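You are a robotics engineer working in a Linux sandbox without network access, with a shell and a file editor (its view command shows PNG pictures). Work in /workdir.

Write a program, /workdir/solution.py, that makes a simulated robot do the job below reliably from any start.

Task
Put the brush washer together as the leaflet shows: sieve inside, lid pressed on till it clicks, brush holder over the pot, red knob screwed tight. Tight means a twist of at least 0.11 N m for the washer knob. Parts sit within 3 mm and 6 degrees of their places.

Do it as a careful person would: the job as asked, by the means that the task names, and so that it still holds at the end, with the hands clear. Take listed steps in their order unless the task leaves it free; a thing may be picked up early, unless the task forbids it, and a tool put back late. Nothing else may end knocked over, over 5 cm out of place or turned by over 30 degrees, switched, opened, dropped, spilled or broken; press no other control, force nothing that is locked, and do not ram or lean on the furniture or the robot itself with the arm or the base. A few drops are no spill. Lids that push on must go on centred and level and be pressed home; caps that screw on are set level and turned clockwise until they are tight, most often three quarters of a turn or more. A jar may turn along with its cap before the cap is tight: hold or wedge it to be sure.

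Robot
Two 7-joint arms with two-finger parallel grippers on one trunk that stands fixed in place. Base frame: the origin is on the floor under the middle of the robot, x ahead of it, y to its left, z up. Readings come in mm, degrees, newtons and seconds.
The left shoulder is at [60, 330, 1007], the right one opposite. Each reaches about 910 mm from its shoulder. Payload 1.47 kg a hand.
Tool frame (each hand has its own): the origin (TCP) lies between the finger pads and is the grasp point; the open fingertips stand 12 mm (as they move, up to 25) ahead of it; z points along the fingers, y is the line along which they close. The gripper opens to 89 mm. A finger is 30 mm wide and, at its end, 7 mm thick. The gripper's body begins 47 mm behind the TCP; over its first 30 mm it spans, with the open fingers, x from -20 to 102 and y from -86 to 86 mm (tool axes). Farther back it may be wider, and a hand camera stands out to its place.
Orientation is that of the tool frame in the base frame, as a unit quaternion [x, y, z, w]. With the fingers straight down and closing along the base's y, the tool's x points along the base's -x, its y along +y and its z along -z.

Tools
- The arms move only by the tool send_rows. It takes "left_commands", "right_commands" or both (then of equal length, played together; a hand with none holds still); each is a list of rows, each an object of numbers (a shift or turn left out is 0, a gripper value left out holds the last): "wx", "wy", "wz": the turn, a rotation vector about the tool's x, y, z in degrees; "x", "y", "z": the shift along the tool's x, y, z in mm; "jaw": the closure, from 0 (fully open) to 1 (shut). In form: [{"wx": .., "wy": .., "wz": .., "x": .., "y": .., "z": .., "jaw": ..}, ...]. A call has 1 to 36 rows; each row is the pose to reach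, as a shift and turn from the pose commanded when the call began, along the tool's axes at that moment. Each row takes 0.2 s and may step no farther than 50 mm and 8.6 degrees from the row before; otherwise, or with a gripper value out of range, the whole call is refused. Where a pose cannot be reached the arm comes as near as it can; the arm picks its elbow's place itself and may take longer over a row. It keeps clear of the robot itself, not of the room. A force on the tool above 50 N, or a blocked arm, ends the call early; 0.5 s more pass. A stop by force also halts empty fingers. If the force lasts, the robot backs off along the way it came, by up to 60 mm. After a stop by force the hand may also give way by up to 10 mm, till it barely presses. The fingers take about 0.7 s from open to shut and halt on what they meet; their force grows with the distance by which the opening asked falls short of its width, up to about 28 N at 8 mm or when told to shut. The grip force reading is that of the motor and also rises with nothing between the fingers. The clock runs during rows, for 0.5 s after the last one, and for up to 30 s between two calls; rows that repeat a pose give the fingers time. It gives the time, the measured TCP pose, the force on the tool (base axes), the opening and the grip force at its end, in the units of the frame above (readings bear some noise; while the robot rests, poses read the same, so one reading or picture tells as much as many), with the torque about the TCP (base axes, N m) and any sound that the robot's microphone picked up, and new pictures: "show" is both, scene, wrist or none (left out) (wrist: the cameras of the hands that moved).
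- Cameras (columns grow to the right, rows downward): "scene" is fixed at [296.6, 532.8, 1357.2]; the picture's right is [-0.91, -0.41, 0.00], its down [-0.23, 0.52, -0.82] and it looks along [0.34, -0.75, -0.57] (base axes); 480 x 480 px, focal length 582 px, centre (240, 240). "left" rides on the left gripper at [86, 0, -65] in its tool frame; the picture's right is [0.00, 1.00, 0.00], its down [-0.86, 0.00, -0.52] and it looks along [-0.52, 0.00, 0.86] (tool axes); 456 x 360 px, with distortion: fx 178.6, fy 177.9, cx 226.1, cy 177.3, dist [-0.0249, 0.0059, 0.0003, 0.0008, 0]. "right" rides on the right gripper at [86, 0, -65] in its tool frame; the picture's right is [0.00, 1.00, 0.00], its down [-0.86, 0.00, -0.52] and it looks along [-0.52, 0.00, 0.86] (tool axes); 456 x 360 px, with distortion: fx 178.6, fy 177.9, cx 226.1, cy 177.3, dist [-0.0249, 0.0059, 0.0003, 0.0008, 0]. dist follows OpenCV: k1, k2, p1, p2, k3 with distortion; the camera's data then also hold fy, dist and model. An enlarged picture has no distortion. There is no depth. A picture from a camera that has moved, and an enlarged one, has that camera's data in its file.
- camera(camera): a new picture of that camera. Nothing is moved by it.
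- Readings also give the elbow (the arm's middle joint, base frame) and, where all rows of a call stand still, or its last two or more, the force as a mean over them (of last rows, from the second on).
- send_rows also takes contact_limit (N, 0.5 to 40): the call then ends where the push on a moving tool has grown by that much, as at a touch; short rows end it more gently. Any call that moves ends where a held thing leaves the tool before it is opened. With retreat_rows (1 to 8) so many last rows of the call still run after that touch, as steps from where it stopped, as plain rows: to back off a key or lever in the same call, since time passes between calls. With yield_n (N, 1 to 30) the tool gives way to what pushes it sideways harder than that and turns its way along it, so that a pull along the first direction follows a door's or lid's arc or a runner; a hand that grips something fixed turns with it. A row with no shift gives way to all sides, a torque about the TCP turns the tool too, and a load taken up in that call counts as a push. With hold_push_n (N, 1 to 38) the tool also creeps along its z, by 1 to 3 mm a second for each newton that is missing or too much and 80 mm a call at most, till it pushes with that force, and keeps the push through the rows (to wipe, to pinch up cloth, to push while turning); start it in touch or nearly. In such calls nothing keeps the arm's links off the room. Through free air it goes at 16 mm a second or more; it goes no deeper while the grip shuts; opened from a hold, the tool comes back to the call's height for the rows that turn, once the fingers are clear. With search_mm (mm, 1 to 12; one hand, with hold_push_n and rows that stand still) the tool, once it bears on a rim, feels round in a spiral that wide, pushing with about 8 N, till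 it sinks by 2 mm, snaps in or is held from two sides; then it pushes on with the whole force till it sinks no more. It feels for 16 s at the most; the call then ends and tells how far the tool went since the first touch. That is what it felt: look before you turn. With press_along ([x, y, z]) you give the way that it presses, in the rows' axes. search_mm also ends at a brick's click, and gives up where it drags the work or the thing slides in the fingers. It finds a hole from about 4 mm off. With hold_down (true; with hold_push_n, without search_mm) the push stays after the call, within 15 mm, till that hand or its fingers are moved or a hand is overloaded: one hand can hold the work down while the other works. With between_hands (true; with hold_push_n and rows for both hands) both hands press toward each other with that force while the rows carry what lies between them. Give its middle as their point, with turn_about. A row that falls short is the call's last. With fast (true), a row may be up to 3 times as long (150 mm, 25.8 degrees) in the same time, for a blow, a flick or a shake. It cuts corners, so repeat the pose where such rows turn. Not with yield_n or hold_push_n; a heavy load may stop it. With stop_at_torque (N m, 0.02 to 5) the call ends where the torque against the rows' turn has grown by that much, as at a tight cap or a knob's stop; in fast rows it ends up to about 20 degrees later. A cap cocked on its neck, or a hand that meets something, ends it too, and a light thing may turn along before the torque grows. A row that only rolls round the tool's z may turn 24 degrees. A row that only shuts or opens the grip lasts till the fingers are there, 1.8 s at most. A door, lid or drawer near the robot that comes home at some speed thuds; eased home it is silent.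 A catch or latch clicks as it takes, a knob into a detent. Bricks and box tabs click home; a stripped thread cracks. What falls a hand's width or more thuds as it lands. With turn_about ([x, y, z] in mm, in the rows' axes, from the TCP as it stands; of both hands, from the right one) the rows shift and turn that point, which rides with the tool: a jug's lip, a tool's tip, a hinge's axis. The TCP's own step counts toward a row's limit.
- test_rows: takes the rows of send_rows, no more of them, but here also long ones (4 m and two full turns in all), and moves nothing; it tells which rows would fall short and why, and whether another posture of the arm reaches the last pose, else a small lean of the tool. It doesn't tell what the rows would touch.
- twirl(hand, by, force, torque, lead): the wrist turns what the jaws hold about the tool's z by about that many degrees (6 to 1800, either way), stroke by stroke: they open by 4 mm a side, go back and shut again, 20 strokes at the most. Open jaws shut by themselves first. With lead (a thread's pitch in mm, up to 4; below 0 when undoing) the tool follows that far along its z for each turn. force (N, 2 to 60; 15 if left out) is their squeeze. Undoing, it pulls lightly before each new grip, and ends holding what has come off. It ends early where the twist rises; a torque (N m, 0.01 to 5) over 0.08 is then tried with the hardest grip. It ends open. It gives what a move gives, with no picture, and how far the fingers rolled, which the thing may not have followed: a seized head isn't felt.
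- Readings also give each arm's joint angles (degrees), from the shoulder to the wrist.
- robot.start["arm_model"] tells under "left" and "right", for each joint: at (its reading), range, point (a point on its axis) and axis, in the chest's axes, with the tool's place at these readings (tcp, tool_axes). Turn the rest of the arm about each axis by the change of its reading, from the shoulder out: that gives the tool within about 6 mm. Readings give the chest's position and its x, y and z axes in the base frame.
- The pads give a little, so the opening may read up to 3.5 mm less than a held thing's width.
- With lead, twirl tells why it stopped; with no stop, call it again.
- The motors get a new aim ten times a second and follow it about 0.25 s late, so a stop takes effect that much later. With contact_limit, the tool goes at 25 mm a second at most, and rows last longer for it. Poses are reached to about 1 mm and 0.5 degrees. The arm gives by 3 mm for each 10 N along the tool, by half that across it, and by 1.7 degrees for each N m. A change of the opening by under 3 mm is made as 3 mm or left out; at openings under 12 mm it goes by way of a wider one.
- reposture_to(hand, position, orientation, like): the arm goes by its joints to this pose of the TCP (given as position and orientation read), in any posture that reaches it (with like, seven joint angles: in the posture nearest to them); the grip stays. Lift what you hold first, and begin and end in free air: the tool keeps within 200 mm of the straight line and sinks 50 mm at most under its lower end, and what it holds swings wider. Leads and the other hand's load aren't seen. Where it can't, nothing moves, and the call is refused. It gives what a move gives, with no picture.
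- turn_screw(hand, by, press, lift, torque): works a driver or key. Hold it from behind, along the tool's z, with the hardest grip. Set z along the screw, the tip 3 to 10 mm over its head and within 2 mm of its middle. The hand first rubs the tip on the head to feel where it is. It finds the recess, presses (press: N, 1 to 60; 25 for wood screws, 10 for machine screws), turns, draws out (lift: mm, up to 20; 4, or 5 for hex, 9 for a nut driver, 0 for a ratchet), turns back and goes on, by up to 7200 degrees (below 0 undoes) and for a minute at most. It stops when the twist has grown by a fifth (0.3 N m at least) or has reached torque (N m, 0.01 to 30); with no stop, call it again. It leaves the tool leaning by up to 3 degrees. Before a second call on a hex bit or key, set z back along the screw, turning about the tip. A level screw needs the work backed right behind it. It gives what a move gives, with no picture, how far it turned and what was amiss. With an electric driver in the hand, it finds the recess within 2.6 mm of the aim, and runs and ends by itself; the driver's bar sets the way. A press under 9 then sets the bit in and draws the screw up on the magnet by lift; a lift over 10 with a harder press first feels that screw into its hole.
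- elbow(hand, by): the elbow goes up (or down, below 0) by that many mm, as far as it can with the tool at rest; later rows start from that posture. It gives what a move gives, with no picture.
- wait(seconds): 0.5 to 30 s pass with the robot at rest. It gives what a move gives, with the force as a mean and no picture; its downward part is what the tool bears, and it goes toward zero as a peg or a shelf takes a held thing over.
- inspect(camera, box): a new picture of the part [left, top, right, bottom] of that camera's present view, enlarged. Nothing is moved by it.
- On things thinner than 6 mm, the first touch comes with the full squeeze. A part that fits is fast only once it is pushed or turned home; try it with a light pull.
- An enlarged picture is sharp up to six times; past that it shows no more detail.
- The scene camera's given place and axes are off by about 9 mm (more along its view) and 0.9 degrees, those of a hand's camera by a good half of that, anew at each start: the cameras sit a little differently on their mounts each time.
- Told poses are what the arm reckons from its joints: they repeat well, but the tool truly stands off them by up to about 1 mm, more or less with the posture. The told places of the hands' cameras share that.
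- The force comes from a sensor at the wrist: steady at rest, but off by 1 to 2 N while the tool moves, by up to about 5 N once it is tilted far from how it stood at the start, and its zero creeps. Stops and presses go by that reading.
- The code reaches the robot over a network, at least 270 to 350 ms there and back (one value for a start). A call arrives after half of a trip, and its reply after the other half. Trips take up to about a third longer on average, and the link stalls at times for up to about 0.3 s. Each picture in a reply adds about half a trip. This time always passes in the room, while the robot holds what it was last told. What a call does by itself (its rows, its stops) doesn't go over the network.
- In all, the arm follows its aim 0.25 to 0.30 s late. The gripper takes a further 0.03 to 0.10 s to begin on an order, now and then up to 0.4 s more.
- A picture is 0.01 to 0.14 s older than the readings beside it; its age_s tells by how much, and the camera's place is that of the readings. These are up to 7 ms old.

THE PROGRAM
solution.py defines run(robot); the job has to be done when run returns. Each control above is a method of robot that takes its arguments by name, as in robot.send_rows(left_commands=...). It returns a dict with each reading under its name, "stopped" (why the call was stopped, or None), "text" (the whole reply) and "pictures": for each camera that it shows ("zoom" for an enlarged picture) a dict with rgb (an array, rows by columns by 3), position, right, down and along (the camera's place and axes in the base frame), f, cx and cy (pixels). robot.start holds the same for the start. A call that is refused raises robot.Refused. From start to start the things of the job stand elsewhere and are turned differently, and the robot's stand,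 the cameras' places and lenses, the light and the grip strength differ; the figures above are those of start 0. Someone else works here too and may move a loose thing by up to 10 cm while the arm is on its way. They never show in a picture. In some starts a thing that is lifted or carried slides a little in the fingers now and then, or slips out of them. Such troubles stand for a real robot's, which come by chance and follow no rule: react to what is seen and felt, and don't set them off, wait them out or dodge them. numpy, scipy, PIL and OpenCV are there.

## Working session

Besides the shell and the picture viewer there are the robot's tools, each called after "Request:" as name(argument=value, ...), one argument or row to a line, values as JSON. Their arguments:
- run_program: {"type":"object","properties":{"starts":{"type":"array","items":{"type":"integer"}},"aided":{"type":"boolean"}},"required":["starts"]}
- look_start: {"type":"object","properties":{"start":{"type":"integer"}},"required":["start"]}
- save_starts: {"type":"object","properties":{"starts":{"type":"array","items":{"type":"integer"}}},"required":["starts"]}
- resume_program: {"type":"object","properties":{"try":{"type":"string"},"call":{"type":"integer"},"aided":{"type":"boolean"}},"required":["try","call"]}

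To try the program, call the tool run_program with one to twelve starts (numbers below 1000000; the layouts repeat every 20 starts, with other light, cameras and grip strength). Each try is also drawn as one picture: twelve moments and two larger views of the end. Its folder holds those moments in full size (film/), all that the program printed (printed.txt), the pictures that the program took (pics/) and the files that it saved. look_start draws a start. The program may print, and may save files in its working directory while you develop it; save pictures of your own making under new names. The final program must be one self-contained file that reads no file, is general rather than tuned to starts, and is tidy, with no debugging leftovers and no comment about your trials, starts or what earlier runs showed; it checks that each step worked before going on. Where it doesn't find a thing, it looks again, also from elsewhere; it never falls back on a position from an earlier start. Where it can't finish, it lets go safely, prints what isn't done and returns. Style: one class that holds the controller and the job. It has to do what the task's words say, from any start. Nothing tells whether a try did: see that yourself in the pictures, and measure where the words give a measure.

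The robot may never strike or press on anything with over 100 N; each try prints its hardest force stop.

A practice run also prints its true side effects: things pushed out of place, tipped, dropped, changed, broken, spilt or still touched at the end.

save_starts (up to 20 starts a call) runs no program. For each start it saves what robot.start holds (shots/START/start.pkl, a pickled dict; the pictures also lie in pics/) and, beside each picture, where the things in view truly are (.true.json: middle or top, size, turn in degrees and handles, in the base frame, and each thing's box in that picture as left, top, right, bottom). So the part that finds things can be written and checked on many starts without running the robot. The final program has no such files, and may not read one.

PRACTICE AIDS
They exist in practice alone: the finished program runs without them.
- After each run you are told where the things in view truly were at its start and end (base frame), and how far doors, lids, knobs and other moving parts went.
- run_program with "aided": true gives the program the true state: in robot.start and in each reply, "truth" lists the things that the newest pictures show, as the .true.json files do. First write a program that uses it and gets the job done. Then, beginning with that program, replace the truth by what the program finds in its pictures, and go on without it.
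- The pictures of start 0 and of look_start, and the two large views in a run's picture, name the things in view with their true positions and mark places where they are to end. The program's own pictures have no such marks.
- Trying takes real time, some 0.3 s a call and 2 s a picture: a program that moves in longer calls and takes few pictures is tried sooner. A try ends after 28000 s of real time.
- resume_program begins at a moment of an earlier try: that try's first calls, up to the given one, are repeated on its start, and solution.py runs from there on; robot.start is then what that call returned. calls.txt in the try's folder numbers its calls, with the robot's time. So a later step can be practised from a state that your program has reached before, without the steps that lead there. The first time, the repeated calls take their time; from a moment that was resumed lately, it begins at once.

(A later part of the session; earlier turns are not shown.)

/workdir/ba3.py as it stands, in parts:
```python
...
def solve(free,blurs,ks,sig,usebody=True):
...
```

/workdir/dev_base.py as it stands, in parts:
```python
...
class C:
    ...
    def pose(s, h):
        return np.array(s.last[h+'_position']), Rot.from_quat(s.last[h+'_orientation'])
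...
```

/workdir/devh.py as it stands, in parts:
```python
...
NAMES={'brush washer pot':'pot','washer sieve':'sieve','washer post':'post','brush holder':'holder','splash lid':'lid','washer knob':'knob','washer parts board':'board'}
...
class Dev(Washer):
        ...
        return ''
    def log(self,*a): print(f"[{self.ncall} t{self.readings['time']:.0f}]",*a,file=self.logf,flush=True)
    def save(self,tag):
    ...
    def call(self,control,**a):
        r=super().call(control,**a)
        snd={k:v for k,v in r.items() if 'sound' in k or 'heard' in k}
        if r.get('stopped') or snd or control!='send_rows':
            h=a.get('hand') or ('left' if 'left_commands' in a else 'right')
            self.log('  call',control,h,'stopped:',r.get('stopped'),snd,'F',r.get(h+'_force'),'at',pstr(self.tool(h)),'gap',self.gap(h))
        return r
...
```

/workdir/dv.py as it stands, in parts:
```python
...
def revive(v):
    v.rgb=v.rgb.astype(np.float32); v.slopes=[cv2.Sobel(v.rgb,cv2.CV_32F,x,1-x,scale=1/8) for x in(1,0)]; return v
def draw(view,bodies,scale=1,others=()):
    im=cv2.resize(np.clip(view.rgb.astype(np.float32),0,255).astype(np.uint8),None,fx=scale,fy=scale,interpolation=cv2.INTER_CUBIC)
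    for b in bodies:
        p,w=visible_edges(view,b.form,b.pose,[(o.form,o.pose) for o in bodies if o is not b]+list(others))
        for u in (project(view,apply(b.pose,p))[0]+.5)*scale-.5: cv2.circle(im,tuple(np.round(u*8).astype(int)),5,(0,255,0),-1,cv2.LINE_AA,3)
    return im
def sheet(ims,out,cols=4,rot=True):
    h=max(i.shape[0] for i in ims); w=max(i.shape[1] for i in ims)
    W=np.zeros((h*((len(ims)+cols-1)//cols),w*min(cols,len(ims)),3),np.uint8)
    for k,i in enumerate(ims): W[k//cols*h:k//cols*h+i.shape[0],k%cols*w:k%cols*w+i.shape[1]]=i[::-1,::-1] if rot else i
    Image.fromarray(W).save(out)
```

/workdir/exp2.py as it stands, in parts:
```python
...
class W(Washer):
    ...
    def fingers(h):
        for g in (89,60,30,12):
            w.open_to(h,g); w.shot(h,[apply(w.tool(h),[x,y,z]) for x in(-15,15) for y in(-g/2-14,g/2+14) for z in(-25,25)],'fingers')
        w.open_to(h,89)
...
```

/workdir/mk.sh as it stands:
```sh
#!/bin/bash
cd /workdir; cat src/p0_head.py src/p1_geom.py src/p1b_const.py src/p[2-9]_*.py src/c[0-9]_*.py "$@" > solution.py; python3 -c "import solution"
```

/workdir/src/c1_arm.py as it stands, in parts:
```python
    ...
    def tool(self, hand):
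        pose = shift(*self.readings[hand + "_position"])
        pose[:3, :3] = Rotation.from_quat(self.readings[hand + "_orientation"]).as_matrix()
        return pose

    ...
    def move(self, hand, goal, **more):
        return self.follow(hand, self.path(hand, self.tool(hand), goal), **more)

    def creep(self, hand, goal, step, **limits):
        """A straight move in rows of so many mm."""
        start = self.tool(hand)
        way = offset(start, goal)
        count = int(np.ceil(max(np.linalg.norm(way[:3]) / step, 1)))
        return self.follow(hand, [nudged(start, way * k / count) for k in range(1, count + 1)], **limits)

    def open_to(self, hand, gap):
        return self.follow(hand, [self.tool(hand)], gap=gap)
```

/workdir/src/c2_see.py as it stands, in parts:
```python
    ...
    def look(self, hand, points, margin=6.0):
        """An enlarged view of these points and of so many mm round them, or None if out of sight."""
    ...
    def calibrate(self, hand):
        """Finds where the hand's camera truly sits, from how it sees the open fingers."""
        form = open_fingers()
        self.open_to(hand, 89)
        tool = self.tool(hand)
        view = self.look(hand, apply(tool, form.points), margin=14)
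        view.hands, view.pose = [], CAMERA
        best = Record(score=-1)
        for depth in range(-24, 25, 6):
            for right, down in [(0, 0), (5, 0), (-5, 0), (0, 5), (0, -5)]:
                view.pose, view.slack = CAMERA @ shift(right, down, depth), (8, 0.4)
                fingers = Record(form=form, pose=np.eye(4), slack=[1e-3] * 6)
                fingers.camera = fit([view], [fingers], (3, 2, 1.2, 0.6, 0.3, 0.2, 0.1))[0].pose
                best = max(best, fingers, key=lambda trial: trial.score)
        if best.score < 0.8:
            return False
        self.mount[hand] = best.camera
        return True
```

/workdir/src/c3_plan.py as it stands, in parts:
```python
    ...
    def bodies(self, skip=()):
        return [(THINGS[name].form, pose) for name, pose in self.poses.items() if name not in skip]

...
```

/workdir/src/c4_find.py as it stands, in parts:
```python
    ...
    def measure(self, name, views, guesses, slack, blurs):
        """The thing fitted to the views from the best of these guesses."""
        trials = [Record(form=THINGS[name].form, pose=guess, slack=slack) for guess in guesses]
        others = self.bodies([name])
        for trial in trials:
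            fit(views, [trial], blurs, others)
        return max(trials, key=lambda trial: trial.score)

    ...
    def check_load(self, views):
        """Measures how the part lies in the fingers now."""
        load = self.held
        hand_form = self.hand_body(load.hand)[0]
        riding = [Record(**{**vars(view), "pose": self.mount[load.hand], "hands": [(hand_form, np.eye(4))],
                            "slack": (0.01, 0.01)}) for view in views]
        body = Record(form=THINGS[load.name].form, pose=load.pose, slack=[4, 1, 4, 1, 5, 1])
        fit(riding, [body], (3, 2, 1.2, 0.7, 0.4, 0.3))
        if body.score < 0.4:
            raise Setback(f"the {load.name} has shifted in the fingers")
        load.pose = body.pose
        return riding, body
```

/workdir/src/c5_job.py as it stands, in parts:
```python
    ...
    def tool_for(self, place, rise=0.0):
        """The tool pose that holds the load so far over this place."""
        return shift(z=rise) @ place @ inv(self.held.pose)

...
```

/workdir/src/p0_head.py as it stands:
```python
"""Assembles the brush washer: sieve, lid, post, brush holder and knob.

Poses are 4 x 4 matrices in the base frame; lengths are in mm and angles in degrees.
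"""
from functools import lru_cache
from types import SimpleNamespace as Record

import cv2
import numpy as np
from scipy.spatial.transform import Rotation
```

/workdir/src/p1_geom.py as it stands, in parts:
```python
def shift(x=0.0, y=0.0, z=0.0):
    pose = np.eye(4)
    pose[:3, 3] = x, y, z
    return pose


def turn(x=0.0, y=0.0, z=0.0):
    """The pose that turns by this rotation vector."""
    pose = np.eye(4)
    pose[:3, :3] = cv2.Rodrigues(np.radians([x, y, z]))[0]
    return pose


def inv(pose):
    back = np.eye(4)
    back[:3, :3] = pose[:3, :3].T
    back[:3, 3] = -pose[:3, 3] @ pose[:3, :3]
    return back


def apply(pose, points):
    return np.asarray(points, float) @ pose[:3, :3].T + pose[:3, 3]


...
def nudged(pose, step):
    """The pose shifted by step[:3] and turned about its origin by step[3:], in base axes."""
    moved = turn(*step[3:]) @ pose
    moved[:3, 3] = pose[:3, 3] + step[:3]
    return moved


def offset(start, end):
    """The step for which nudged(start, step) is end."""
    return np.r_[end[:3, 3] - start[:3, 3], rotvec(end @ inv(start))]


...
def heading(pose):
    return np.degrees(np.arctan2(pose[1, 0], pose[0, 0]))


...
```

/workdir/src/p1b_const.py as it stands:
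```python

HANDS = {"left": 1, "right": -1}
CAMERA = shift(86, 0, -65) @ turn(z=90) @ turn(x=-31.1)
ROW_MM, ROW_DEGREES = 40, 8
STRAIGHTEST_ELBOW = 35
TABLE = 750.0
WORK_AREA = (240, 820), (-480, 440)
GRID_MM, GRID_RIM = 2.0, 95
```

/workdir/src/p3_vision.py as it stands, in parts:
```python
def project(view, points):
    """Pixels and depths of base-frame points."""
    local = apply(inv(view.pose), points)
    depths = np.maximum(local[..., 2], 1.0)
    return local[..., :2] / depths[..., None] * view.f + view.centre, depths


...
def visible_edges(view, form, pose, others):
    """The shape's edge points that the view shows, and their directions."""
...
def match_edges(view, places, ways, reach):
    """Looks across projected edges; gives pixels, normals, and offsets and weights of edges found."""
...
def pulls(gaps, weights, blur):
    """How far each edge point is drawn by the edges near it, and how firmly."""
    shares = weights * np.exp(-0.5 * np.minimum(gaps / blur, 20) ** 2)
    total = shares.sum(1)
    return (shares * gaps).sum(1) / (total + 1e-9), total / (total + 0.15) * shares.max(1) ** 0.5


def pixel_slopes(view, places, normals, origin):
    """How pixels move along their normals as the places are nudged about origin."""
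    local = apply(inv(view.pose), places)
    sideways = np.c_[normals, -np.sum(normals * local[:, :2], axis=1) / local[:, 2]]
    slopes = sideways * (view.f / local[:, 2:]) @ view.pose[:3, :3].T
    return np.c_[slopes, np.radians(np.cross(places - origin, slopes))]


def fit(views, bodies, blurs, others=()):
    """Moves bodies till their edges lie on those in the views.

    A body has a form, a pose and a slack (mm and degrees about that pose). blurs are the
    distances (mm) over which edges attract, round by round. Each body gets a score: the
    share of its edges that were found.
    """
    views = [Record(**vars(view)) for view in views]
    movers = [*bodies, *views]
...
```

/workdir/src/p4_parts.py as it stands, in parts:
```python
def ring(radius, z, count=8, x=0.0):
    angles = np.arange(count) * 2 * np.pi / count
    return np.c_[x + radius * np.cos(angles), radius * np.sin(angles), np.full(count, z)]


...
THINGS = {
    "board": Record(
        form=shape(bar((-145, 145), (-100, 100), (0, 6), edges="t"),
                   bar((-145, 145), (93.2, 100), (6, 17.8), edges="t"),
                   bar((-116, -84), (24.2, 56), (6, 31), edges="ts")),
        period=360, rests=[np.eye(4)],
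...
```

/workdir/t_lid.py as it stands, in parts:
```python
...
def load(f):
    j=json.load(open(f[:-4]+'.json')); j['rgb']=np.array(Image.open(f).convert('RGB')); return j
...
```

View /workdir/v/a.png

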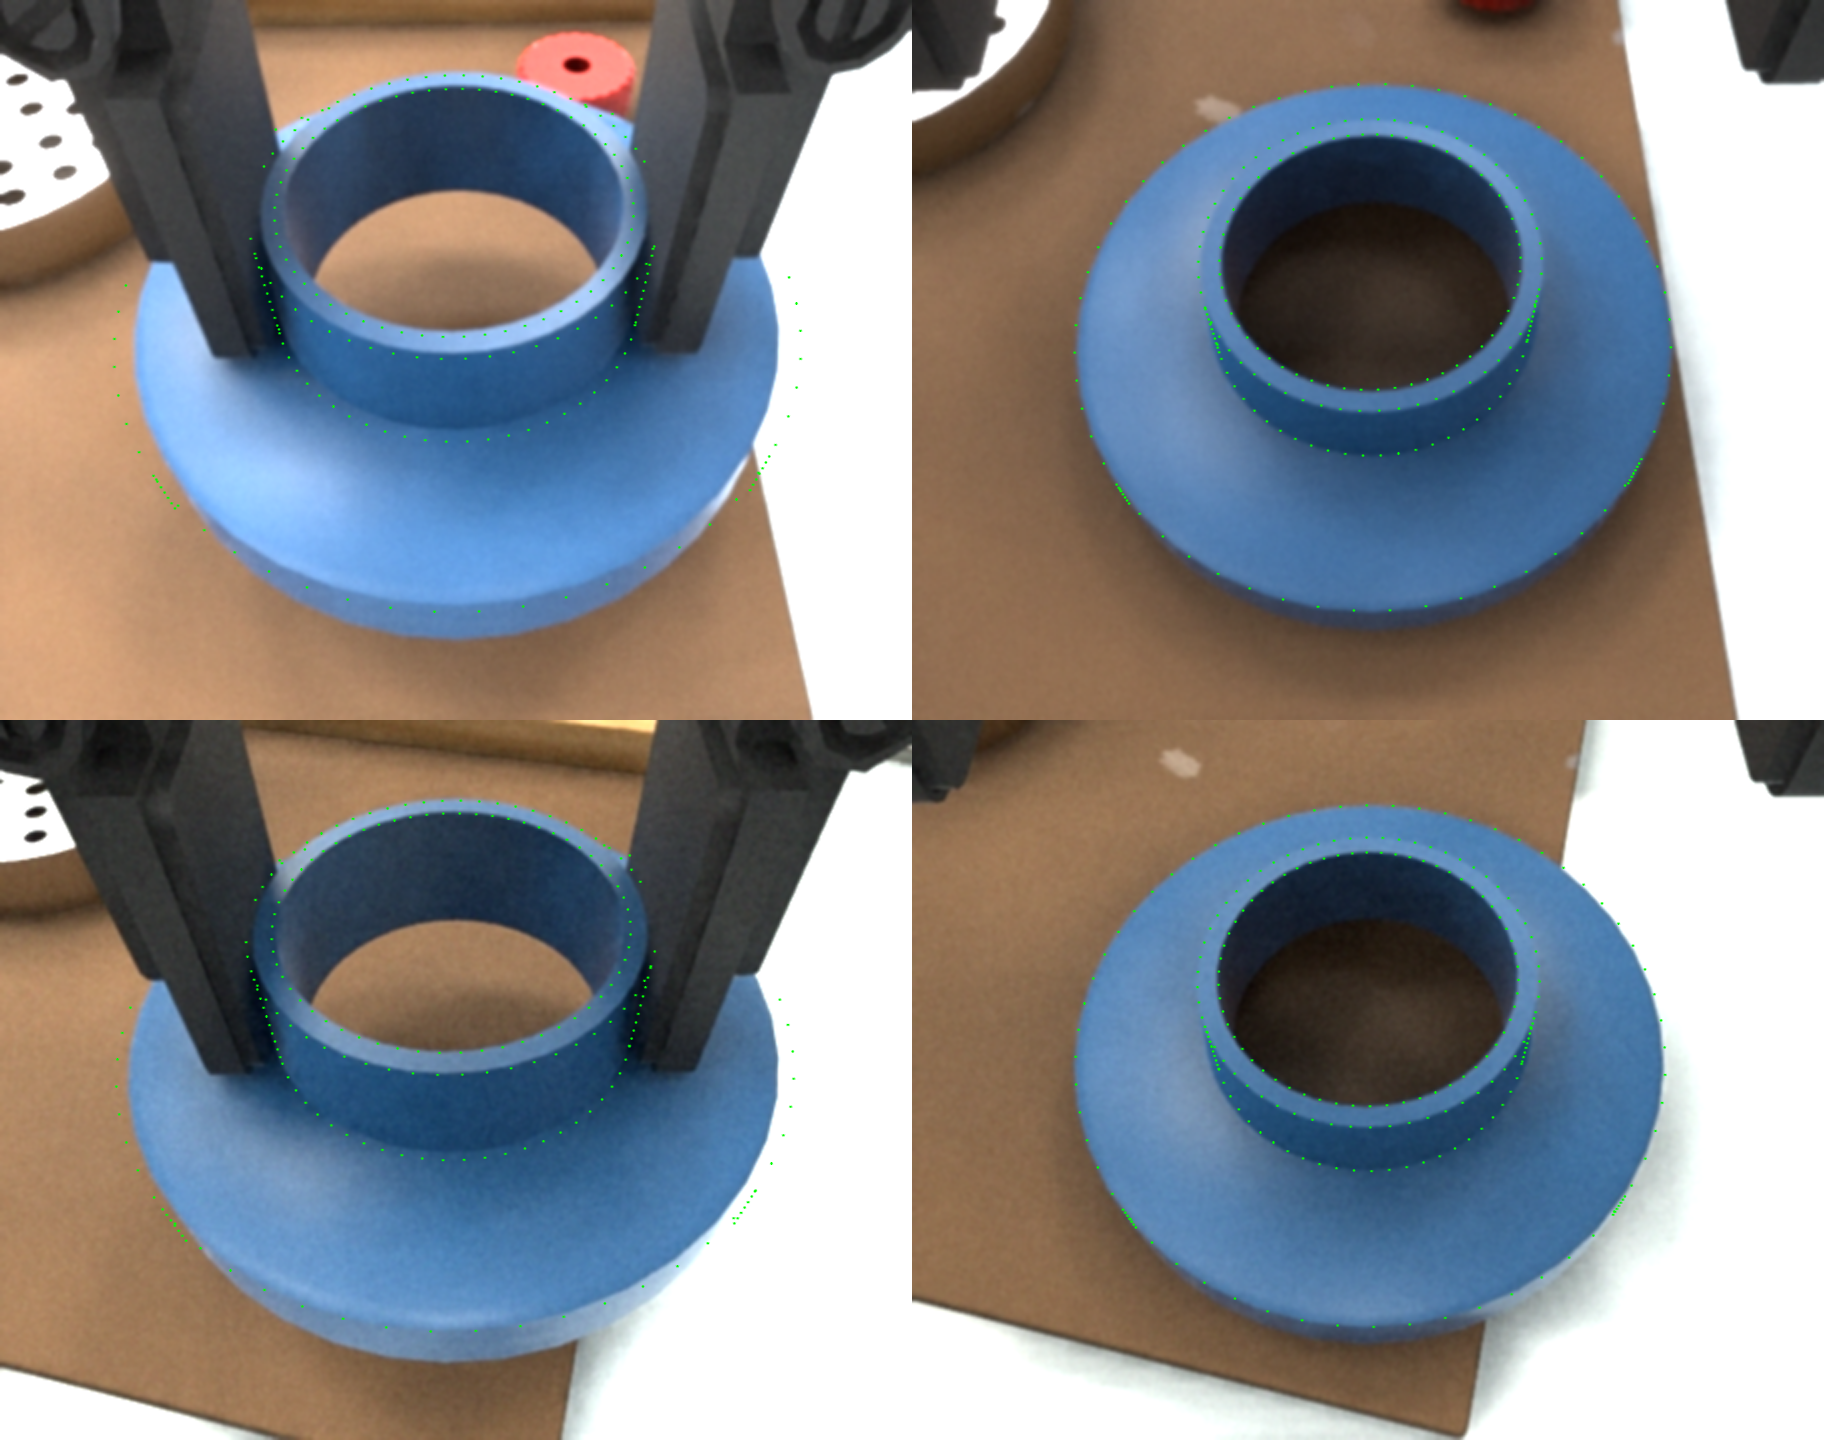

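```bash
cd /workdir && cat > t_p.py <<'EOF'
from dv import *
ims=[]
for f in ('2/d012','2/d013','14/d013','19/d015'):
    d=pickle.load(open(glob.glob(f'runs/011_start{f}_held_post.pkl')[0],'rb'))
    for v in d['views']:
        v=revive(v); ims.append(draw(v,[Record(form=THINGS['post'].form,pose=d['pose'])],2,v.hands)[:,256:656])
sheet(ims,'v/a.png',6)
EOF
python3 t_p.py
```

```text
(no output)
```

View /workdir/v/a.png

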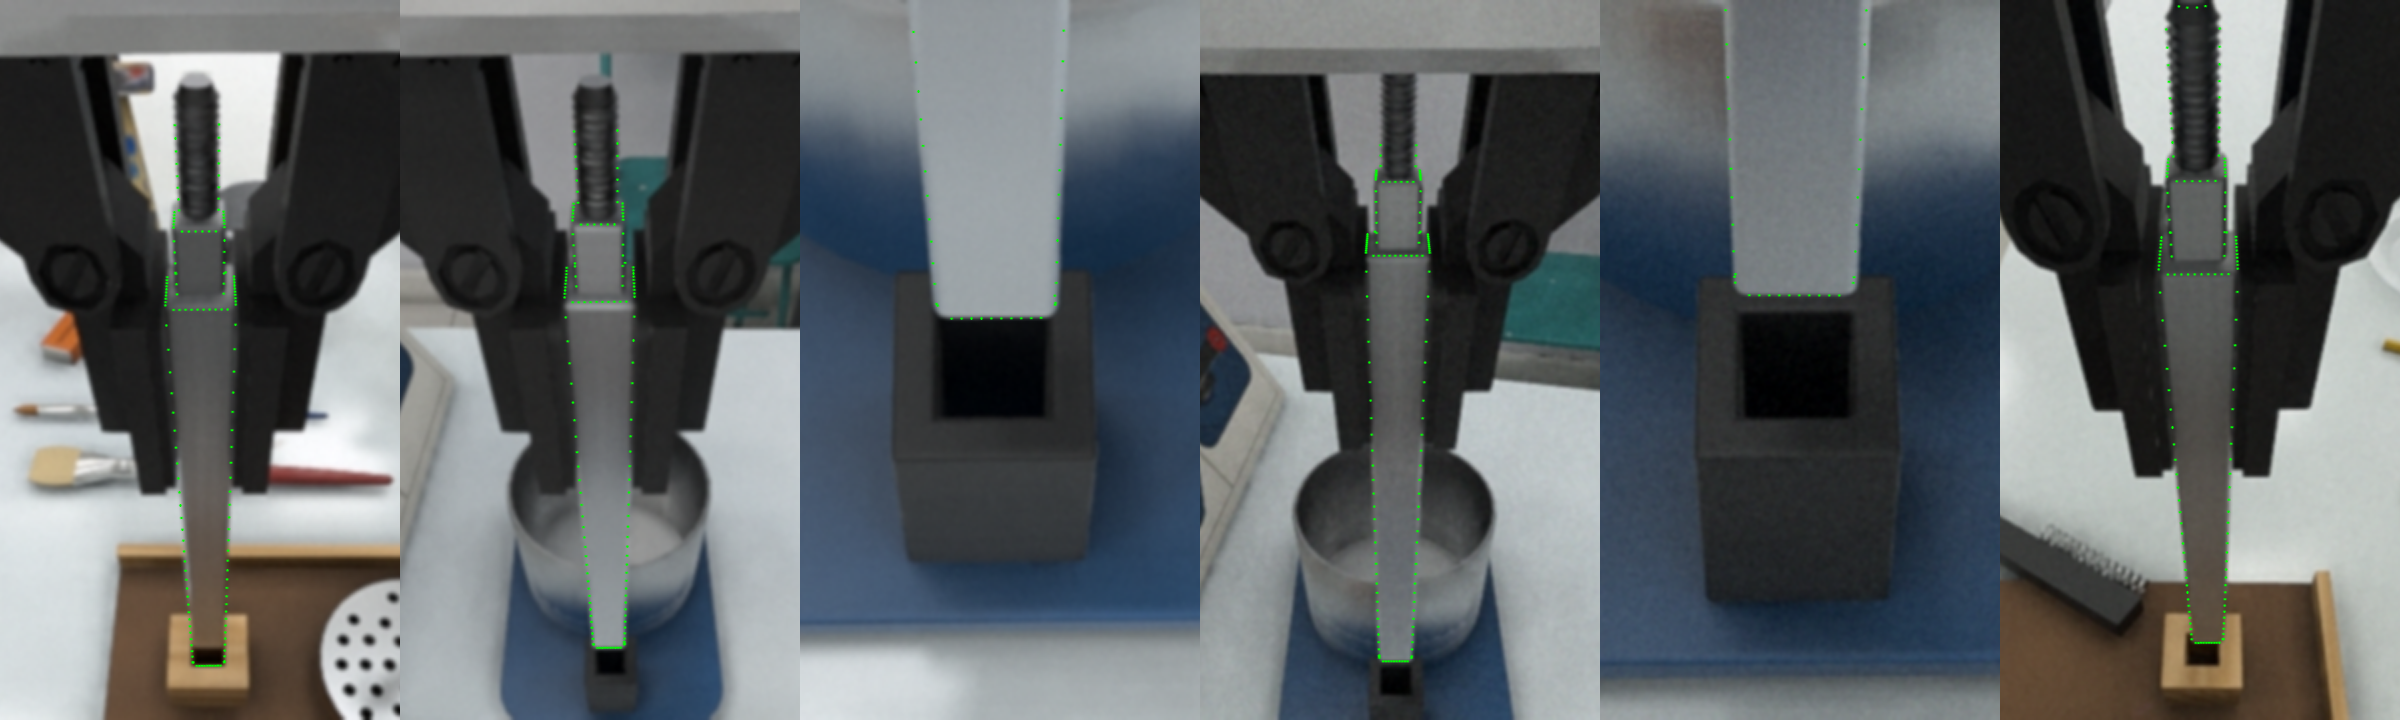

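```bash
cd /workdir && python3 - <<'EOF'
s=open('src/p3_vision.py').read()
s=s[:s.index('def fit(')]+'''def fit(views, form, pose, slack, blurs, others=(), pivot=(0, 0, 0)):
    """Moves a shape till its edges lie on those in the views; the views give a little too.

    slack is how far it may well shift (mm), turn about the pivot in it (degrees) and stretch along
    y (a share). blurs are the distances (mm) over which edges attract, round by round. The score
    is the share of the edges that were found.
    """
    views = [Record(**vars(view)) for view in views]
    body, stretch = Record(pose=pose @ shift(*pivot)), 0.0
    movers = [*views, body]
    anchors = [mover.pose for mover in movers]
    prior = np.concatenate([*(np.repeat(view.slack, 3) for view in views), [*slack, 1e-6][:7]]) ** -2.0

    def placed(points):
        return (points - pivot) @ body.pose[:3, :3].T * (1, 1 + stretch, 1) + body.pose[:3, 3]

    for blur in blurs:
        matches = []
        for v, view in enumerate(views):
            points, ways = visible_edges(view, form, body.pose @ inv(shift(*pivot)), others)
            if len(points) >= 8:
                width = max(blur * view.f / np.median(project(view, placed(points))[1]), 0.8)
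                found = match_edges(view, placed(points), ways @ body.pose[:3, :3].T, int(2.5 * width + 3))
                matches.append((v, points, width, *found))
        for _ in range(3):
            normal = np.diag(prior)
            wanted = prior * np.concatenate([*(offset(m.pose, a) for m, a in zip(movers, anchors)), [-stretch]])
            for v, points, width, pixels, normals, offsets, weights in matches:
                view, places, origin = views[v], placed(points), body.pose[:3, 3]
                moved = np.sum((project(view, places)[0] - pixels) * normals, axis=1)
                gaps, trust = pulls(offsets - moved[:, None], weights, width)
                trust *= min(1, 100 / len(points)) / width ** 2
                own = pixel_slopes(view, places, normals, origin)
                slopes = np.c_[-pixel_slopes(view, places, normals, view.pose[:3, 3]), own,
                               own[:, 1] * (places[:, 1] - origin[1])]
                index = np.r_[6 * v:6 * v + 6, -7:0]
                normal[np.ix_(index, index)] += slopes.T * trust @ slopes
                wanted[index] += slopes.T @ (trust * gaps)
            steps = np.linalg.solve(normal, wanted)
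            stretch += steps[-1]
            for mover, step in zip(movers, steps[:-1].reshape(-1, 6)):
                mover.pose = nudged(mover.pose, step)
    hits = [(weights * (np.abs(offsets) < width + 0.4)).max(1) > 0.25
            for _, _, width, _, _, offsets, weights in matches]
    return Record(form=form, pose=body.pose @ inv(shift(*pivot)), views=views, stretch=stretch,
                  seen=sum(map(len, hits)), score=np.concatenate(hits).mean() if hits else 0.0)
'''
open('src/p3_vision.py','w').write(s)
def sub(f,a,b):
    s=open(f).read(); assert a in s,(f,a); open(f,'w').write(s.replace(a,b))
sub('src/c2_see.py','''                fingers = Record(form=form, pose=np.eye(4), slack=[1e-3] * 6)
                fingers.camera = fit([view], [fingers], (3, 2, 1.2, 0.6, 0.3, 0.2, 0.1))[0].pose
''','''                fingers = fit([view], form, np.eye(4), [1e-3] * 6, (3, 2, 1.2, 0.6, 0.3, 0.2, 0.1))
''')
sub('src/c2_see.py','best.camera','best.views[0].pose')
sub('src/c4_find.py','''        trials = [Record(form=THINGS[name].form, pose=guess, slack=slack) for guess in guesses]
        others = self.bodies([name])
        for trial in trials:
            fit(views, [trial], blurs, others)
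''','''        trials = [fit(views, THINGS[name].form, guess, slack, blurs, self.bodies([name])) for guess in guesses]
''')
EOF
cat > t_held.py <<'EOF'
from dv import *
import collections
FP={'holder':(50.55,0,0)}
res=collections.defaultdict(list)
for f in sorted(glob.glob('runs/011_*/d*_held_*.pkl'),key=lambda f:f.split('_')[-1]+f):
    d=pickle.load(open(f,'rb')); n=d['name']; V=[revive(v) for v in d['views']]; g=d['guess']
    b=fit(V,THINGS[n].form,g,[0.4,0.4,2,0.5,2.5,0.5,0.05 if n=='lid' else 0.02],(2,1.2,0.7,0.4,0.3),pivot=apply(inv(g),(0,0,8)))
    p=FP.get(n,(0,0,0)); tool=d['tools'][d['hand']]; t=d['truth'][0]
    c={'sieve':(0,0,44),'lid':(0,0,14.5),'post':(0,0,83),'holder':(0,-6,6),'knob':(0,0,7)}[n]
    err=(apply(tool@b.pose,c)-t['centre'])@tool[:3,:3]
    print(f[14:-4].replace('_held',''),f'{b.score:.2f} st{b.stretch*100:.1f} mv',apply(b.pose,p)-apply(g,p),offset(g,b.pose)[3:],'err',err)
EOF
python3 t_held.py
```

```text
14/d017_holder 0.88 st0.1 mv [ 0.7  -0.11  0.01] [-0.22  2.45 -0.01] err [0.43 0.59 0.79]
14/d018_holder 0.83 st-0.5 mv [ 0.71 -0.09  0.08] [-0.04  2.41 -0.03] err [ 1.8  -0.26  0.24]
14/d019_holder 0.88 st-0.0 mv [ 0.72 -0.17 -0.  ] [-0.18  2.47 -0.16] err [ 0.38  0.12 -0.6 ]
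2/d017_holder 0.96 st-0.4 mv [-0.18 -0.29 -0.54] [-0.21  0.15 -0.45] err [ 0.31 -0.7  -0.68]
2/d018_holder 0.79 st-0.3 mv [-0.11 -0.12 -0.5 ] [-0.02  0.07 -0.37] err [ 0.74 -0.71  0.46]
2/d019_holder 0.97 st-0.4 mv [-0.11 -0.28 -0.61] [-0.22  0.19 -0.39] err [-0.11 -0.46 -0.25]
7/d012_holder 0.88 st0.9 mv [-0.21 -0.35  0.86] [-0.01 -0.61 -0.1 ] err [-0.12 -0.84  1.09]
7/d013_holder 0.85 st0.5 mv [-0.18 -0.34  0.78] [ 0.02 -0.58 -0.03] err [-0.27  0.16  0.54]
7/d014_holder 0.91 st0.4 mv [-0.14 -0.32  0.72] [ 0.   -0.53 -0.01] err [-0.41 -1.29  0.67]
2/d021_knob 0.78 st-1.7 mv [ 0.2  -0.04 -0.28] [0.01 0.97 0.  ] err [ 1.59  0.08 -1.63]
2/d022_knob 0.82 st-1.0 mv [ 0.34 -0.04 -0.33] [0.03 1.28 0.  ] err [ 1.83  0.01 -1.48]
2/d023_knob 0.81 st-1.9 mv [ 0.1  -0.12 -0.23] [0.19 0.72 0.  ] err [ 0.53 -0.29 -1.29]
14/d007_lid 0.82 st-3.9 mv [ 0.16 -0.05  0.08] [ 0.01 -0.06  0.01] err [ 0.69 -0.31  0.59]
14/d008_lid 0.70 st-3.9 mv [ 0.1  -0.04  0.17] [ 0.04 -0.07  0.  ] err [0.09 0.28 0.39]
14/d010_lid 0.80 st-3.8 mv [ 0.1  -0.03  0.13] [-0.01 -0.08  0.03] err [-0.42 -0.22  0.24]
19/d007_lid 0.79 st-3.7 mv [-0.38  0.2  -0.02] [-0.04 -0.16  0.04] err [-0.3   0.79  0.31]
19/d008_lid 0.77 st-3.8 mv [-0.42  0.15  0.01] [ 0.03 -0.2   0.01] err [-1.11  1.62  0.34]
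19/d010_lid 0.79 st-3.9 mv [-0.27  0.19 -0.1 ] [-0.06 -0.15  0.04] err [-0.91  0.21 -0.26]
2/d007_lid 0.83 st-5.8 mv [-0.73  0.02 -0.08] [ 0.03  0.08 -0.03] err [-0.83 -0.53 -0.17]
2/d008_lid 0.80 st-5.6 mv [-0.99  0.06  0.13] [ 0.08 -0.07 -0.01] err [-0.23 -0.8  -0.56]
2/d010_lid 0.82 st-5.7 mv [-0.84  0.09 -0.03] [-0.01 -0.05  0.03] err [-0.3   0.43 -0.21]
7/d007_lid 0.82 st-3.9 mv [-0.19 -0.11 -0.15] [ 0.03 -0.18 -0.01] err [-0.76  0.68  0.07]
7/d008_lid 0.79 st-3.8 mv [-0.56 -0.1   0.03] [ 0.08 -0.5   0.01] err [-0.26 -0.37  0.55]
7/d010_lid 0.80 st-3.8 mv [-0.23 -0.12 -0.1 ] [ 0.09 -0.26 -0.01] err [0.34 0.26 0.52]
14/d012_post 0.79 st-1.0 mv [ 0.27  0.37 -0.59] [-0.22  0.18 -0.04] err [0.47 0.44 0.44]
14/d013_post 0.85 st-0.9 mv [ 0.38  0.57 -1.  ] [-0.26  0.32  0.14] err [ 1.    0.82 -0.64]
14/d015_post 0.81 st-1.5 mv [ 0.17  0.14 -0.59] [-0.09  0.13  0.03] err [ 0.96  0.24 -0.4 ]
19/d012_post 0.92 st-1.1 mv [ 1.87 -0.62  0.53] [ 0.28  0.93 -0.06] err [-0.78  0.19  1.09]
19/d013_post 0.85 st1.3 mv [ 1.58 -0.81  0.96] [ 0.42  0.79 -0.11] err [-0.8   0.18  1.29]
19/d015_post 0.87 st-1.0 mv [ 1.85 -0.72  0.52] [ 0.34  0.9  -0.05] err [-1.36 -0.65  0.49]
2/d012_post 0.84 st-1.3 mv [5.58 0.25 1.12] [-0.12  2.71 -0.07] err [3.08 0.4  0.37]
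2/d013_post 0.77 st-0.6 mv [-1.04  0.07 -0.38] [-0.01 -0.28  0.09] err [ 0.37  0.16 -1.14]
2/d015_post 0.81 st-1.9 mv [2.51 0.12 0.83] [-0.04  1.29 -0.08] err [ 1.4   1.17 -2.41]
14/d002_sieve 0.82 st-0.4 mv [-0.39 -0.09 -0.47] [ 0.16 -0.07 -0.  ] err [1.21 0.08 0.08]
14/d003_sieve 0.83 st-0.5 mv [-0.48  0.1  -0.25] [ 0.06  0.06 -0.  ] err [-0.21 -0.22 -0.29]
14/d005_sieve 0.84 st-0.4 mv [-0.35 -0.03 -0.4 ] [ 0.1   0.02 -0.  ] err [-0.1   1.22 -0.94]
19/d002_sieve 0.73 st-0.4 mv [-0.41  0.44  1.3 ] [-0.46 -0.04 -0.  ] err [ 0.58  0.48 -0.3 ]
19/d003_sieve 0.76 st-0.5 mv [-0.43  0.25  1.42] [-0.17  0.06 -0.  ] err [ 0.15  0.38 -0.48]
19/d005_sieve 0.74 st-0.3 mv [-0.44  0.41  1.42] [-0.48 -0.03 -0.  ] err [ 0.73  0.31 -0.98]
2/d002_sieve 0.72 st-0.2 mv [0.36 0.21 0.84] [-0.33  0.19  0.  ] err [ 0.16 -0.4  -0.34]
2/d003_sieve 0.80 st-0.3 mv [0.13 0.13 1.31] [-0.13  0.23  0.  ] err [-0.13 -0.26 -0.08]
2/d005_sieve 0.75 st-0.0 mv [0.22 0.15 1.13] [-0.25  0.17  0.  ] err [-0.71 -0.82 -0.26]
7/d002_sieve 0.70 st0.1 mv [ 0.33 -0.19  0.38] [0.27 0.09 0.  ] err [-0.47 -0.35  0.6 ]
7/d003_sieve 0.74 st-0.1 mv [ 0.26 -0.2   0.54] [-0.14  0.15 -0.  ] err [ 0.08 -0.02  0.45]
7/d005_sieve 0.74 st0.1 mv [ 0.36 -0.33  0.53] [ 0.37  0.22 -0.  ] err [0.08 0.17 0.24]
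```

```bash
cd /workdir && python3 - <<'EOF'
def sub(f,a,b):
    s=open(f).read(); assert a in s,(f,a); open(f,'w').write(s.replace(a,b))
sub('src/c4_find.py','''        body = Record(form=THINGS[load.name].form, pose=load.pose, slack=[4, 1, 4, 1, 5, 1])
        fit(riding, [body], (3, 2, 1.2, 0.7, 0.4, 0.3))
''','''        body = fit(riding, THINGS[load.name].form, load.pose, [0.4, 0.4, 2, 0.5, 2.5, 0.5, 0.04],
                   (2, 1.2, 0.7, 0.4, 0.3), pivot=apply(inv(load.pose), (0, 0, 12)))
''')
sub('devh.py','''    def log(self''','''    def tell(self,*names):
        self.look(self.held.hand if self.held else 'right',apply(self.poses['pot'],ring(70,100)),20)
        self.log('TRUTH',[(NAMES[t['name']],t['centre'],t['yaw'],t['tilt']) for t in self.seen_truth if NAMES.get(t['name']) in names])
    def log(self''')
sub('devh.py',"if r.get('stopped') or snd or control!='send_rows':","extra=[l[:150] for l in r['text'].split('\\n') if not l.startswith(('left','right','time','chest','stopped in','stops so','heard'))]\n        if r.get('stopped') or snd or extra or control!='send_rows':")
sub('devh.py',"'stopped:',r.get('stopped'),snd,'F',r.get(h+'_force'),","(r.get('stopped') or '')[11:75],snd or '',extra or '','F',r.get(h+'_force'),'M',r.get(h+'_moment'),")
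EOF
grep -n "SAVED" runs/010_start1/log.txt
cat > e3.py <<'EOF'
RESUME='/workdir/runs/010_start1/state_over_knob.pkl'
def run(robot):
    w=Dev(robot); h='right'; place=w.place
    w.move(h,w.tool_for(place,22)); w.move(h,w.tool_for(place,17))
    w.creep(h,w.tool_for(place,-2),0.7,contact_limit=3)
    w.open_to(h,44); w.held=None
    w.tell('knob','holder','post','pot')
    T=w.tool(h); k=apply(w.poses['post'],(0,0,160))
    G=shift(k[0],k[1],T[2,3])@turn(z=heading(T))@np.diag([1,-1,-1,1.])
    w.move(h,G)
    for i in range(5):
        w.call('twirl',hand=h,by=400,force=20,torque=0.16,lead=1.0)
        w.tell('knob','holder','post','pot')
EOF
./mk.sh devh.py e3.py
```

```text
2:[10 t6] SAVED before_sieve
8:[26 t47] SAVED over_sieve
19:[42 t70] SAVED before_lid
25:[56 t92] SAVED over_lid
39:[73 t114] SAVED before_post
45:[87 t134] SAVED over_post
54:[101 t155] SAVED before_holder
60:[115 t177] SAVED over_holder
82:[140 t206] SAVED before_knob
93:[169 t257] SAVED over_knob
```

Request:
resume_program(
  try="runs/010_start1",
  call=169,
  aided=true,
)

```text
start 1: the program ran to its end; ended at 424 s after 16 calls; force stops 0; side effects: none; picture: runs/012_start1/film.png
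truly, at the start (base frame, mm): brush washer pot middle [458.0, -201.0, 789.0], turned 3.0 degrees; washer sieve middle [459.0, 77.0, 800.0], turned -87.0 degrees; washer post middle [457.0, 165.0, 839.0], turned -87.0 degrees; brush holder middle [339.0, 154.0, 762.0], turned -78.0 degrees; splash lid middle [391.0, -31.0, 770.0], turned -87.0 degrees; washer knob middle [387.0, 214.0, 760.0], turned -169.0 degrees; brush washer leaflet middle [664.0, -180.0, 883.0], turned -95.0 degrees; washer parts board middle [421.0, 63.0, 765.0], turned -87.0 degrees; wide 26 mm flat paintbrush middle [594.0, 180.0, 756.0], turned 87.0 degrees; 6 mm round paintbrush middle [643.0, 205.0, 754.0], turned 89.0 degrees
truly, at the end (base frame, mm): brush washer pot middle [458.0, -201.0, 789.0], turned 3.0 degrees; washer sieve middle [444.0, -201.0, 803.0], turned -72.0 degrees; washer post middle [511.0, -199.0, 841.0], turned -177.0 degrees; brush holder middle [460.0, -207.0, 902.0], turned 1.0 degrees; splash lid middle [447.0, -203.0, 839.0], turned -99.0 degrees; washer knob middle [510.0, -200.0, 917.0], turned -77.0 degrees; brush washer leaflet middle [664.0, -180.0, 883.0], turned -95.0 degrees; washer parts board middle [421.0, 63.0, 765.0], turned -87.0 degrees; water mister middle [820.0, -20.0, 862.0], turned -90.0 degrees; water mister trigger middle [820.0, 10.0, 930.0], turned to -0.0 degrees (shut 0.0, open 20.0); jar lid middle [610.0, 675.0, 809.0], turned -16.0 degrees; ochre paint jar middle [610.0, 675.0, 781.0], turned -16.0 degrees; plastic cup middle [734.0, 139.0, 786.0], turned -120.0 degrees; wide 26 mm flat paintbrush middle [594.0, 180.0, 756.0], turned 87.0 degrees; plastic plate middle [670.0, 500.0, 756.0], turned -90.0 degrees; pencil middle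 [663.0, 371.0, 753.0], turned -22.0 degrees
truly, parts that move: water mister trigger turns from 0 (shut) to 20 (open) degrees: -0 at the start, -0 to -0 on the way, -0 at the end
```

```bash
cd /workdir && cut -c1-260 runs/012_start1/log.txt
```

```text
[172 t265]   call send_rows right row 18 (right hand): the force on the tool changed by as much as   F [1.4, -0.6, 0.4] M [0.11, 0.1, 0.0] at 510.6,-197.3,944.6 y46.6 l177.0 gap 25.3
[174 t266] TRUTH [('pot', [458.0, -201.0, 789.0], 3.0, 0), ('post', [511.0, -199.0, 841.0], -177.0, 1), ('holder', [460.0, -207.0, 898.0], 3.0, 7), ('knob', [510.0, -199.0, 923.0], 124.0, 1)]
[176 t298]   call twirl right   ['fingers rolled: 400.0', 'strokes: 4'] F [0.7, -0.8, 0.5] M [0.12, 0.12, -0.01] at 511.0,-198.9,943.6 y6.7 l179.6 gap 38.5
[177 t298] TRUTH [('pot', [458.0, -201.0, 789.0], 3.0, 0), ('post', [511.0, -199.0, 841.0], -178.0, 0), ('holder', [461.0, -206.0, 898.0], 2.0, 7), ('knob', [511.0, -199.0, 922.0], 84.0, 0)]
[178 t328]   call twirl right   ['fingers rolled: 400.0', 'strokes: 4'] F [0.4, -0.7, 0.3] M [0.11, 0.06, 0.0] at 512.5,-199.9,942.7 y-33.1 l179.2 gap 38.5
[179 t328] TRUTH [('pot', [458.0, -201.0, 789.0], 3.0, 0), ('post', [511.0, -199.0, 841.0], -177.0, 1), ('holder', [460.0, -207.0, 898.0], 3.0, 7), ('knob', [510.0, -199.0, 921.0], 46.0, 1)]
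[180 t356]   call twirl right   ['fingers rolled: 400.0', 'strokes: 4'] F [0.7, -0.7, 0.6] M [0.1, 0.11, -0.02] at 513.2,-201.0,941.7 y-73.7 l179.0 gap 38.5
[181 t356] TRUTH [('pot', [458.0, -201.0, 789.0], 3.0, 0), ('post', [511.0, -199.0, 841.0], -177.0, 1), ('holder', [460.0, -207.0, 898.0], 3.0, 7), ('knob', [510.0, -199.0, 920.0], 5.0, 1)]
[182 t385]   call twirl right   ['fingers rolled: 400.0', 'strokes: 3'] F [0.5, -0.7, 0.8] M [0.1, 0.09, 0.0] at 514.4,-199.6,941.4 y-113.9 l178.2 gap 38.5
[183 t385] TRUTH [('pot', [458.0, -201.0, 789.0], 3.0, 0), ('post', [511.0, -199.0, 841.0], -177.0, 1), ('holder', [460.0, -207.0, 898.0], 2.0, 7), ('knob', [510.0, -199.0, 919.0], -37.0, 1)]
[184 t423]   call twirl right   ['fingers rolled: 400.0', 'strokes: 4'] F [0.9, -0.6, 0.3] M [0.09, 0.13, -0.01] at 514.4,-199.4,940.4 y26.0 l178.3 gap 38.5
[185 t423] TRUTH [('pot', [458.0, -201.0, 789.0], 3.0, 0), ('post', [511.0, -199.0, 841.0], -177.0, 1), ('holder', [460.0, -207.0, 902.0], 1.0, 3), ('knob', [510.0, -200.0, 917.0], -77.0, 1)]
```

```bash
cd /workdir && python3 - <<'EOF'
s=open('e3.py').read()
s=s[:s.index('    for i in range(5)')]+'''    for i in range(8):
        r=w.call('twirl',hand=h,by=400,force=20,torque=0.16,lead=1.0)
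        if i>3: w.tell('knob','holder','post','pot'); w.log({k:v for k,v in r.items() if not k.startswith(('left','right','chest','text','truth'))})
        T=w.tool(h); w.move(h,shift(k[0],k[1],T[2,3])@turn(z=heading(T))@np.diag([1,-1,-1,1.]))
'''
open('e3.py','w').write(s)
EOF
./mk.sh devh.py e3.py
```

```text
(no output)
```

Request:
resume_program(
  try="runs/010_start1",
  call=169,
  aided=true,
)

```text
start 1: the program ran to its end; ended at 333 s after 26 calls; force stops 0; side effects: none; picture: runs/013_start1/film.png
truly, at the start (base frame, mm): brush washer pot middle [458.0, -201.0, 789.0], turned 3.0 degrees; washer sieve middle [459.0, 77.0, 800.0], turned -87.0 degrees; washer post middle [457.0, 165.0, 839.0], turned -87.0 degrees; brush holder middle [339.0, 154.0, 762.0], turned -78.0 degrees; splash lid middle [391.0, -31.0, 770.0], turned -87.0 degrees; washer knob middle [387.0, 214.0, 760.0], turned -169.0 degrees; brush washer leaflet middle [664.0, -180.0, 883.0], turned -95.0 degrees; washer parts board middle [421.0, 63.0, 765.0], turned -87.0 degrees; wide 26 mm flat paintbrush middle [594.0, 180.0, 756.0], turned 87.0 degrees; 6 mm round paintbrush middle [643.0, 205.0, 754.0], turned 89.0 degrees
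truly, at the end (base frame, mm): brush washer pot middle [459.0, -200.0, 789.0], turned 4.0 degrees; washer sieve middle [444.0, -200.0, 803.0], turned -71.0 degrees; washer post middle [512.0, -196.0, 841.0], turned -176.0 degrees; brush holder middle [461.0, -205.0, 897.0], turned 4.0 degrees; splash lid middle [447.0, -202.0, 839.0], turned -98.0 degrees; washer knob middle [494.0, -224.0, 768.0], turned -13.0 degrees; brush washer leaflet middle [664.0, -180.0, 883.0], turned -95.0 degrees; washer parts board middle [421.0, 63.0, 765.0], turned -87.0 degrees; water mister middle [820.0, -20.0, 862.0], turned -90.0 degrees; jar lid middle [610.0, 675.0, 809.0], turned -16.0 degrees; ochre paint jar middle [610.0, 675.0, 781.0], turned -16.0 degrees; plastic plate middle [670.0, 500.0, 756.0], turned -90.0 degrees; pencil middle [663.0, 371.0, 753.0], turned -22.0 degrees; plastic cup middle [734.0, 139.0, 786.0], turned -120.0 degrees; wide 26 mm flat paintbrush middle [594.0, 180.0, 756.0], turned 87.0 degrees
```

```bash
cd /workdir; tail -n +7 runs/013_start1/log.txt | cut -c1-330
```

```text
[184 t319]   call twirl right e shut, and hold nothing  ['fingers rolled: 0.0', 'strokes: 0', 'stopped: the jaws are shut, and hold nothing'] F [0.4, -0.6, 0.6] M [0.09, 0.05, -0.01] at 509.8,-198.1,951.2 y46.2 l179.7 gap 0.0
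[185 t319] TRUTH [('pot', [459.0, -200.0, 789.0], 4.0, 0), ('post', [512.0, -196.0, 841.0], -176.0, 1), ('holder', [461.0, -205.0, 897.0], 4.0, 8), ('knob', [494.0, -224.0, 768.0], -13.0, 37)]
[185 t319] {'stopped': 'the jaws are shut, and hold nothing', 'time': 319.3, 'fingers rolled': 0.0, 'strokes': 0, 'pictures': {}}
[187 t323]   call twirl right e shut, and hold nothing  ['fingers rolled: 0.0', 'strokes: 0', 'stopped: the jaws are shut, and hold nothing'] F [0.5, -0.8, 0.8] M [0.13, 0.08, -0.01] at 508.7,-198.7,951.1 y46.2 l179.7 gap 0.0
[188 t323] TRUTH [('pot', [459.0, -200.0, 789.0], 4.0, 0), ('post', [512.0, -196.0, 841.0], -176.0, 1), ('holder', [461.0, -205.0, 897.0], 4.0, 8), ('knob', [494.0, -224.0, 768.0], -13.0, 37)]
[188 t323] {'stopped': 'the jaws are shut, and hold nothing', 'time': 323.3, 'fingers rolled': 0.0, 'strokes': 0, 'pictures': {}}
[190 t327]   call twirl right e shut, and hold nothing  ['fingers rolled: 0.0', 'strokes: 0', 'stopped: the jaws are shut, and hold nothing'] F [0.4, -0.7, 0.9] M [0.11, 0.07, 0.0] at 510.8,-198.7,951.2 y46.2 l179.6 gap 0.0
[191 t327] TRUTH [('pot', [459.0, -200.0, 789.0], 4.0, 0), ('post', [512.0, -196.0, 841.0], -176.0, 1), ('holder', [461.0, -205.0, 897.0], 4.0, 8), ('knob', [494.0, -224.0, 768.0], -13.0, 37)]
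[191 t327] {'stopped': 'the jaws are shut, and hold nothing', 'time': 327.3, 'fingers rolled': 0.0, 'strokes': 0, 'pictures': {}}
[193 t331]   call twirl right e shut, and hold nothing  ['fingers rolled: 0.0', 'strokes: 0', 'stopped: the jaws are shut, and hold nothing'] F [0.3, -0.7, 0.4] M [0.11, 0.05, -0.01] at 510.2,-198.0,951.2 y46.2 l179.7 gap 0.0
[194 t331] TRUTH [('pot', [459.0, -200.0, 789.0], 4.0, 0), ('post', [512.0, -196.0, 841.0], -176.0, 1), ('holder', [461.0, -205.0, 897.0], 4.0, 8), ('knob', [494.0, -224.0, 768.0], -13.0, 37)]
[194 t331] {'stopped': 'the jaws are shut, and hold nothing', 'time': 331.3, 'fingers rolled': 0.0, 'strokes': 0, 'pictures': {}}
```

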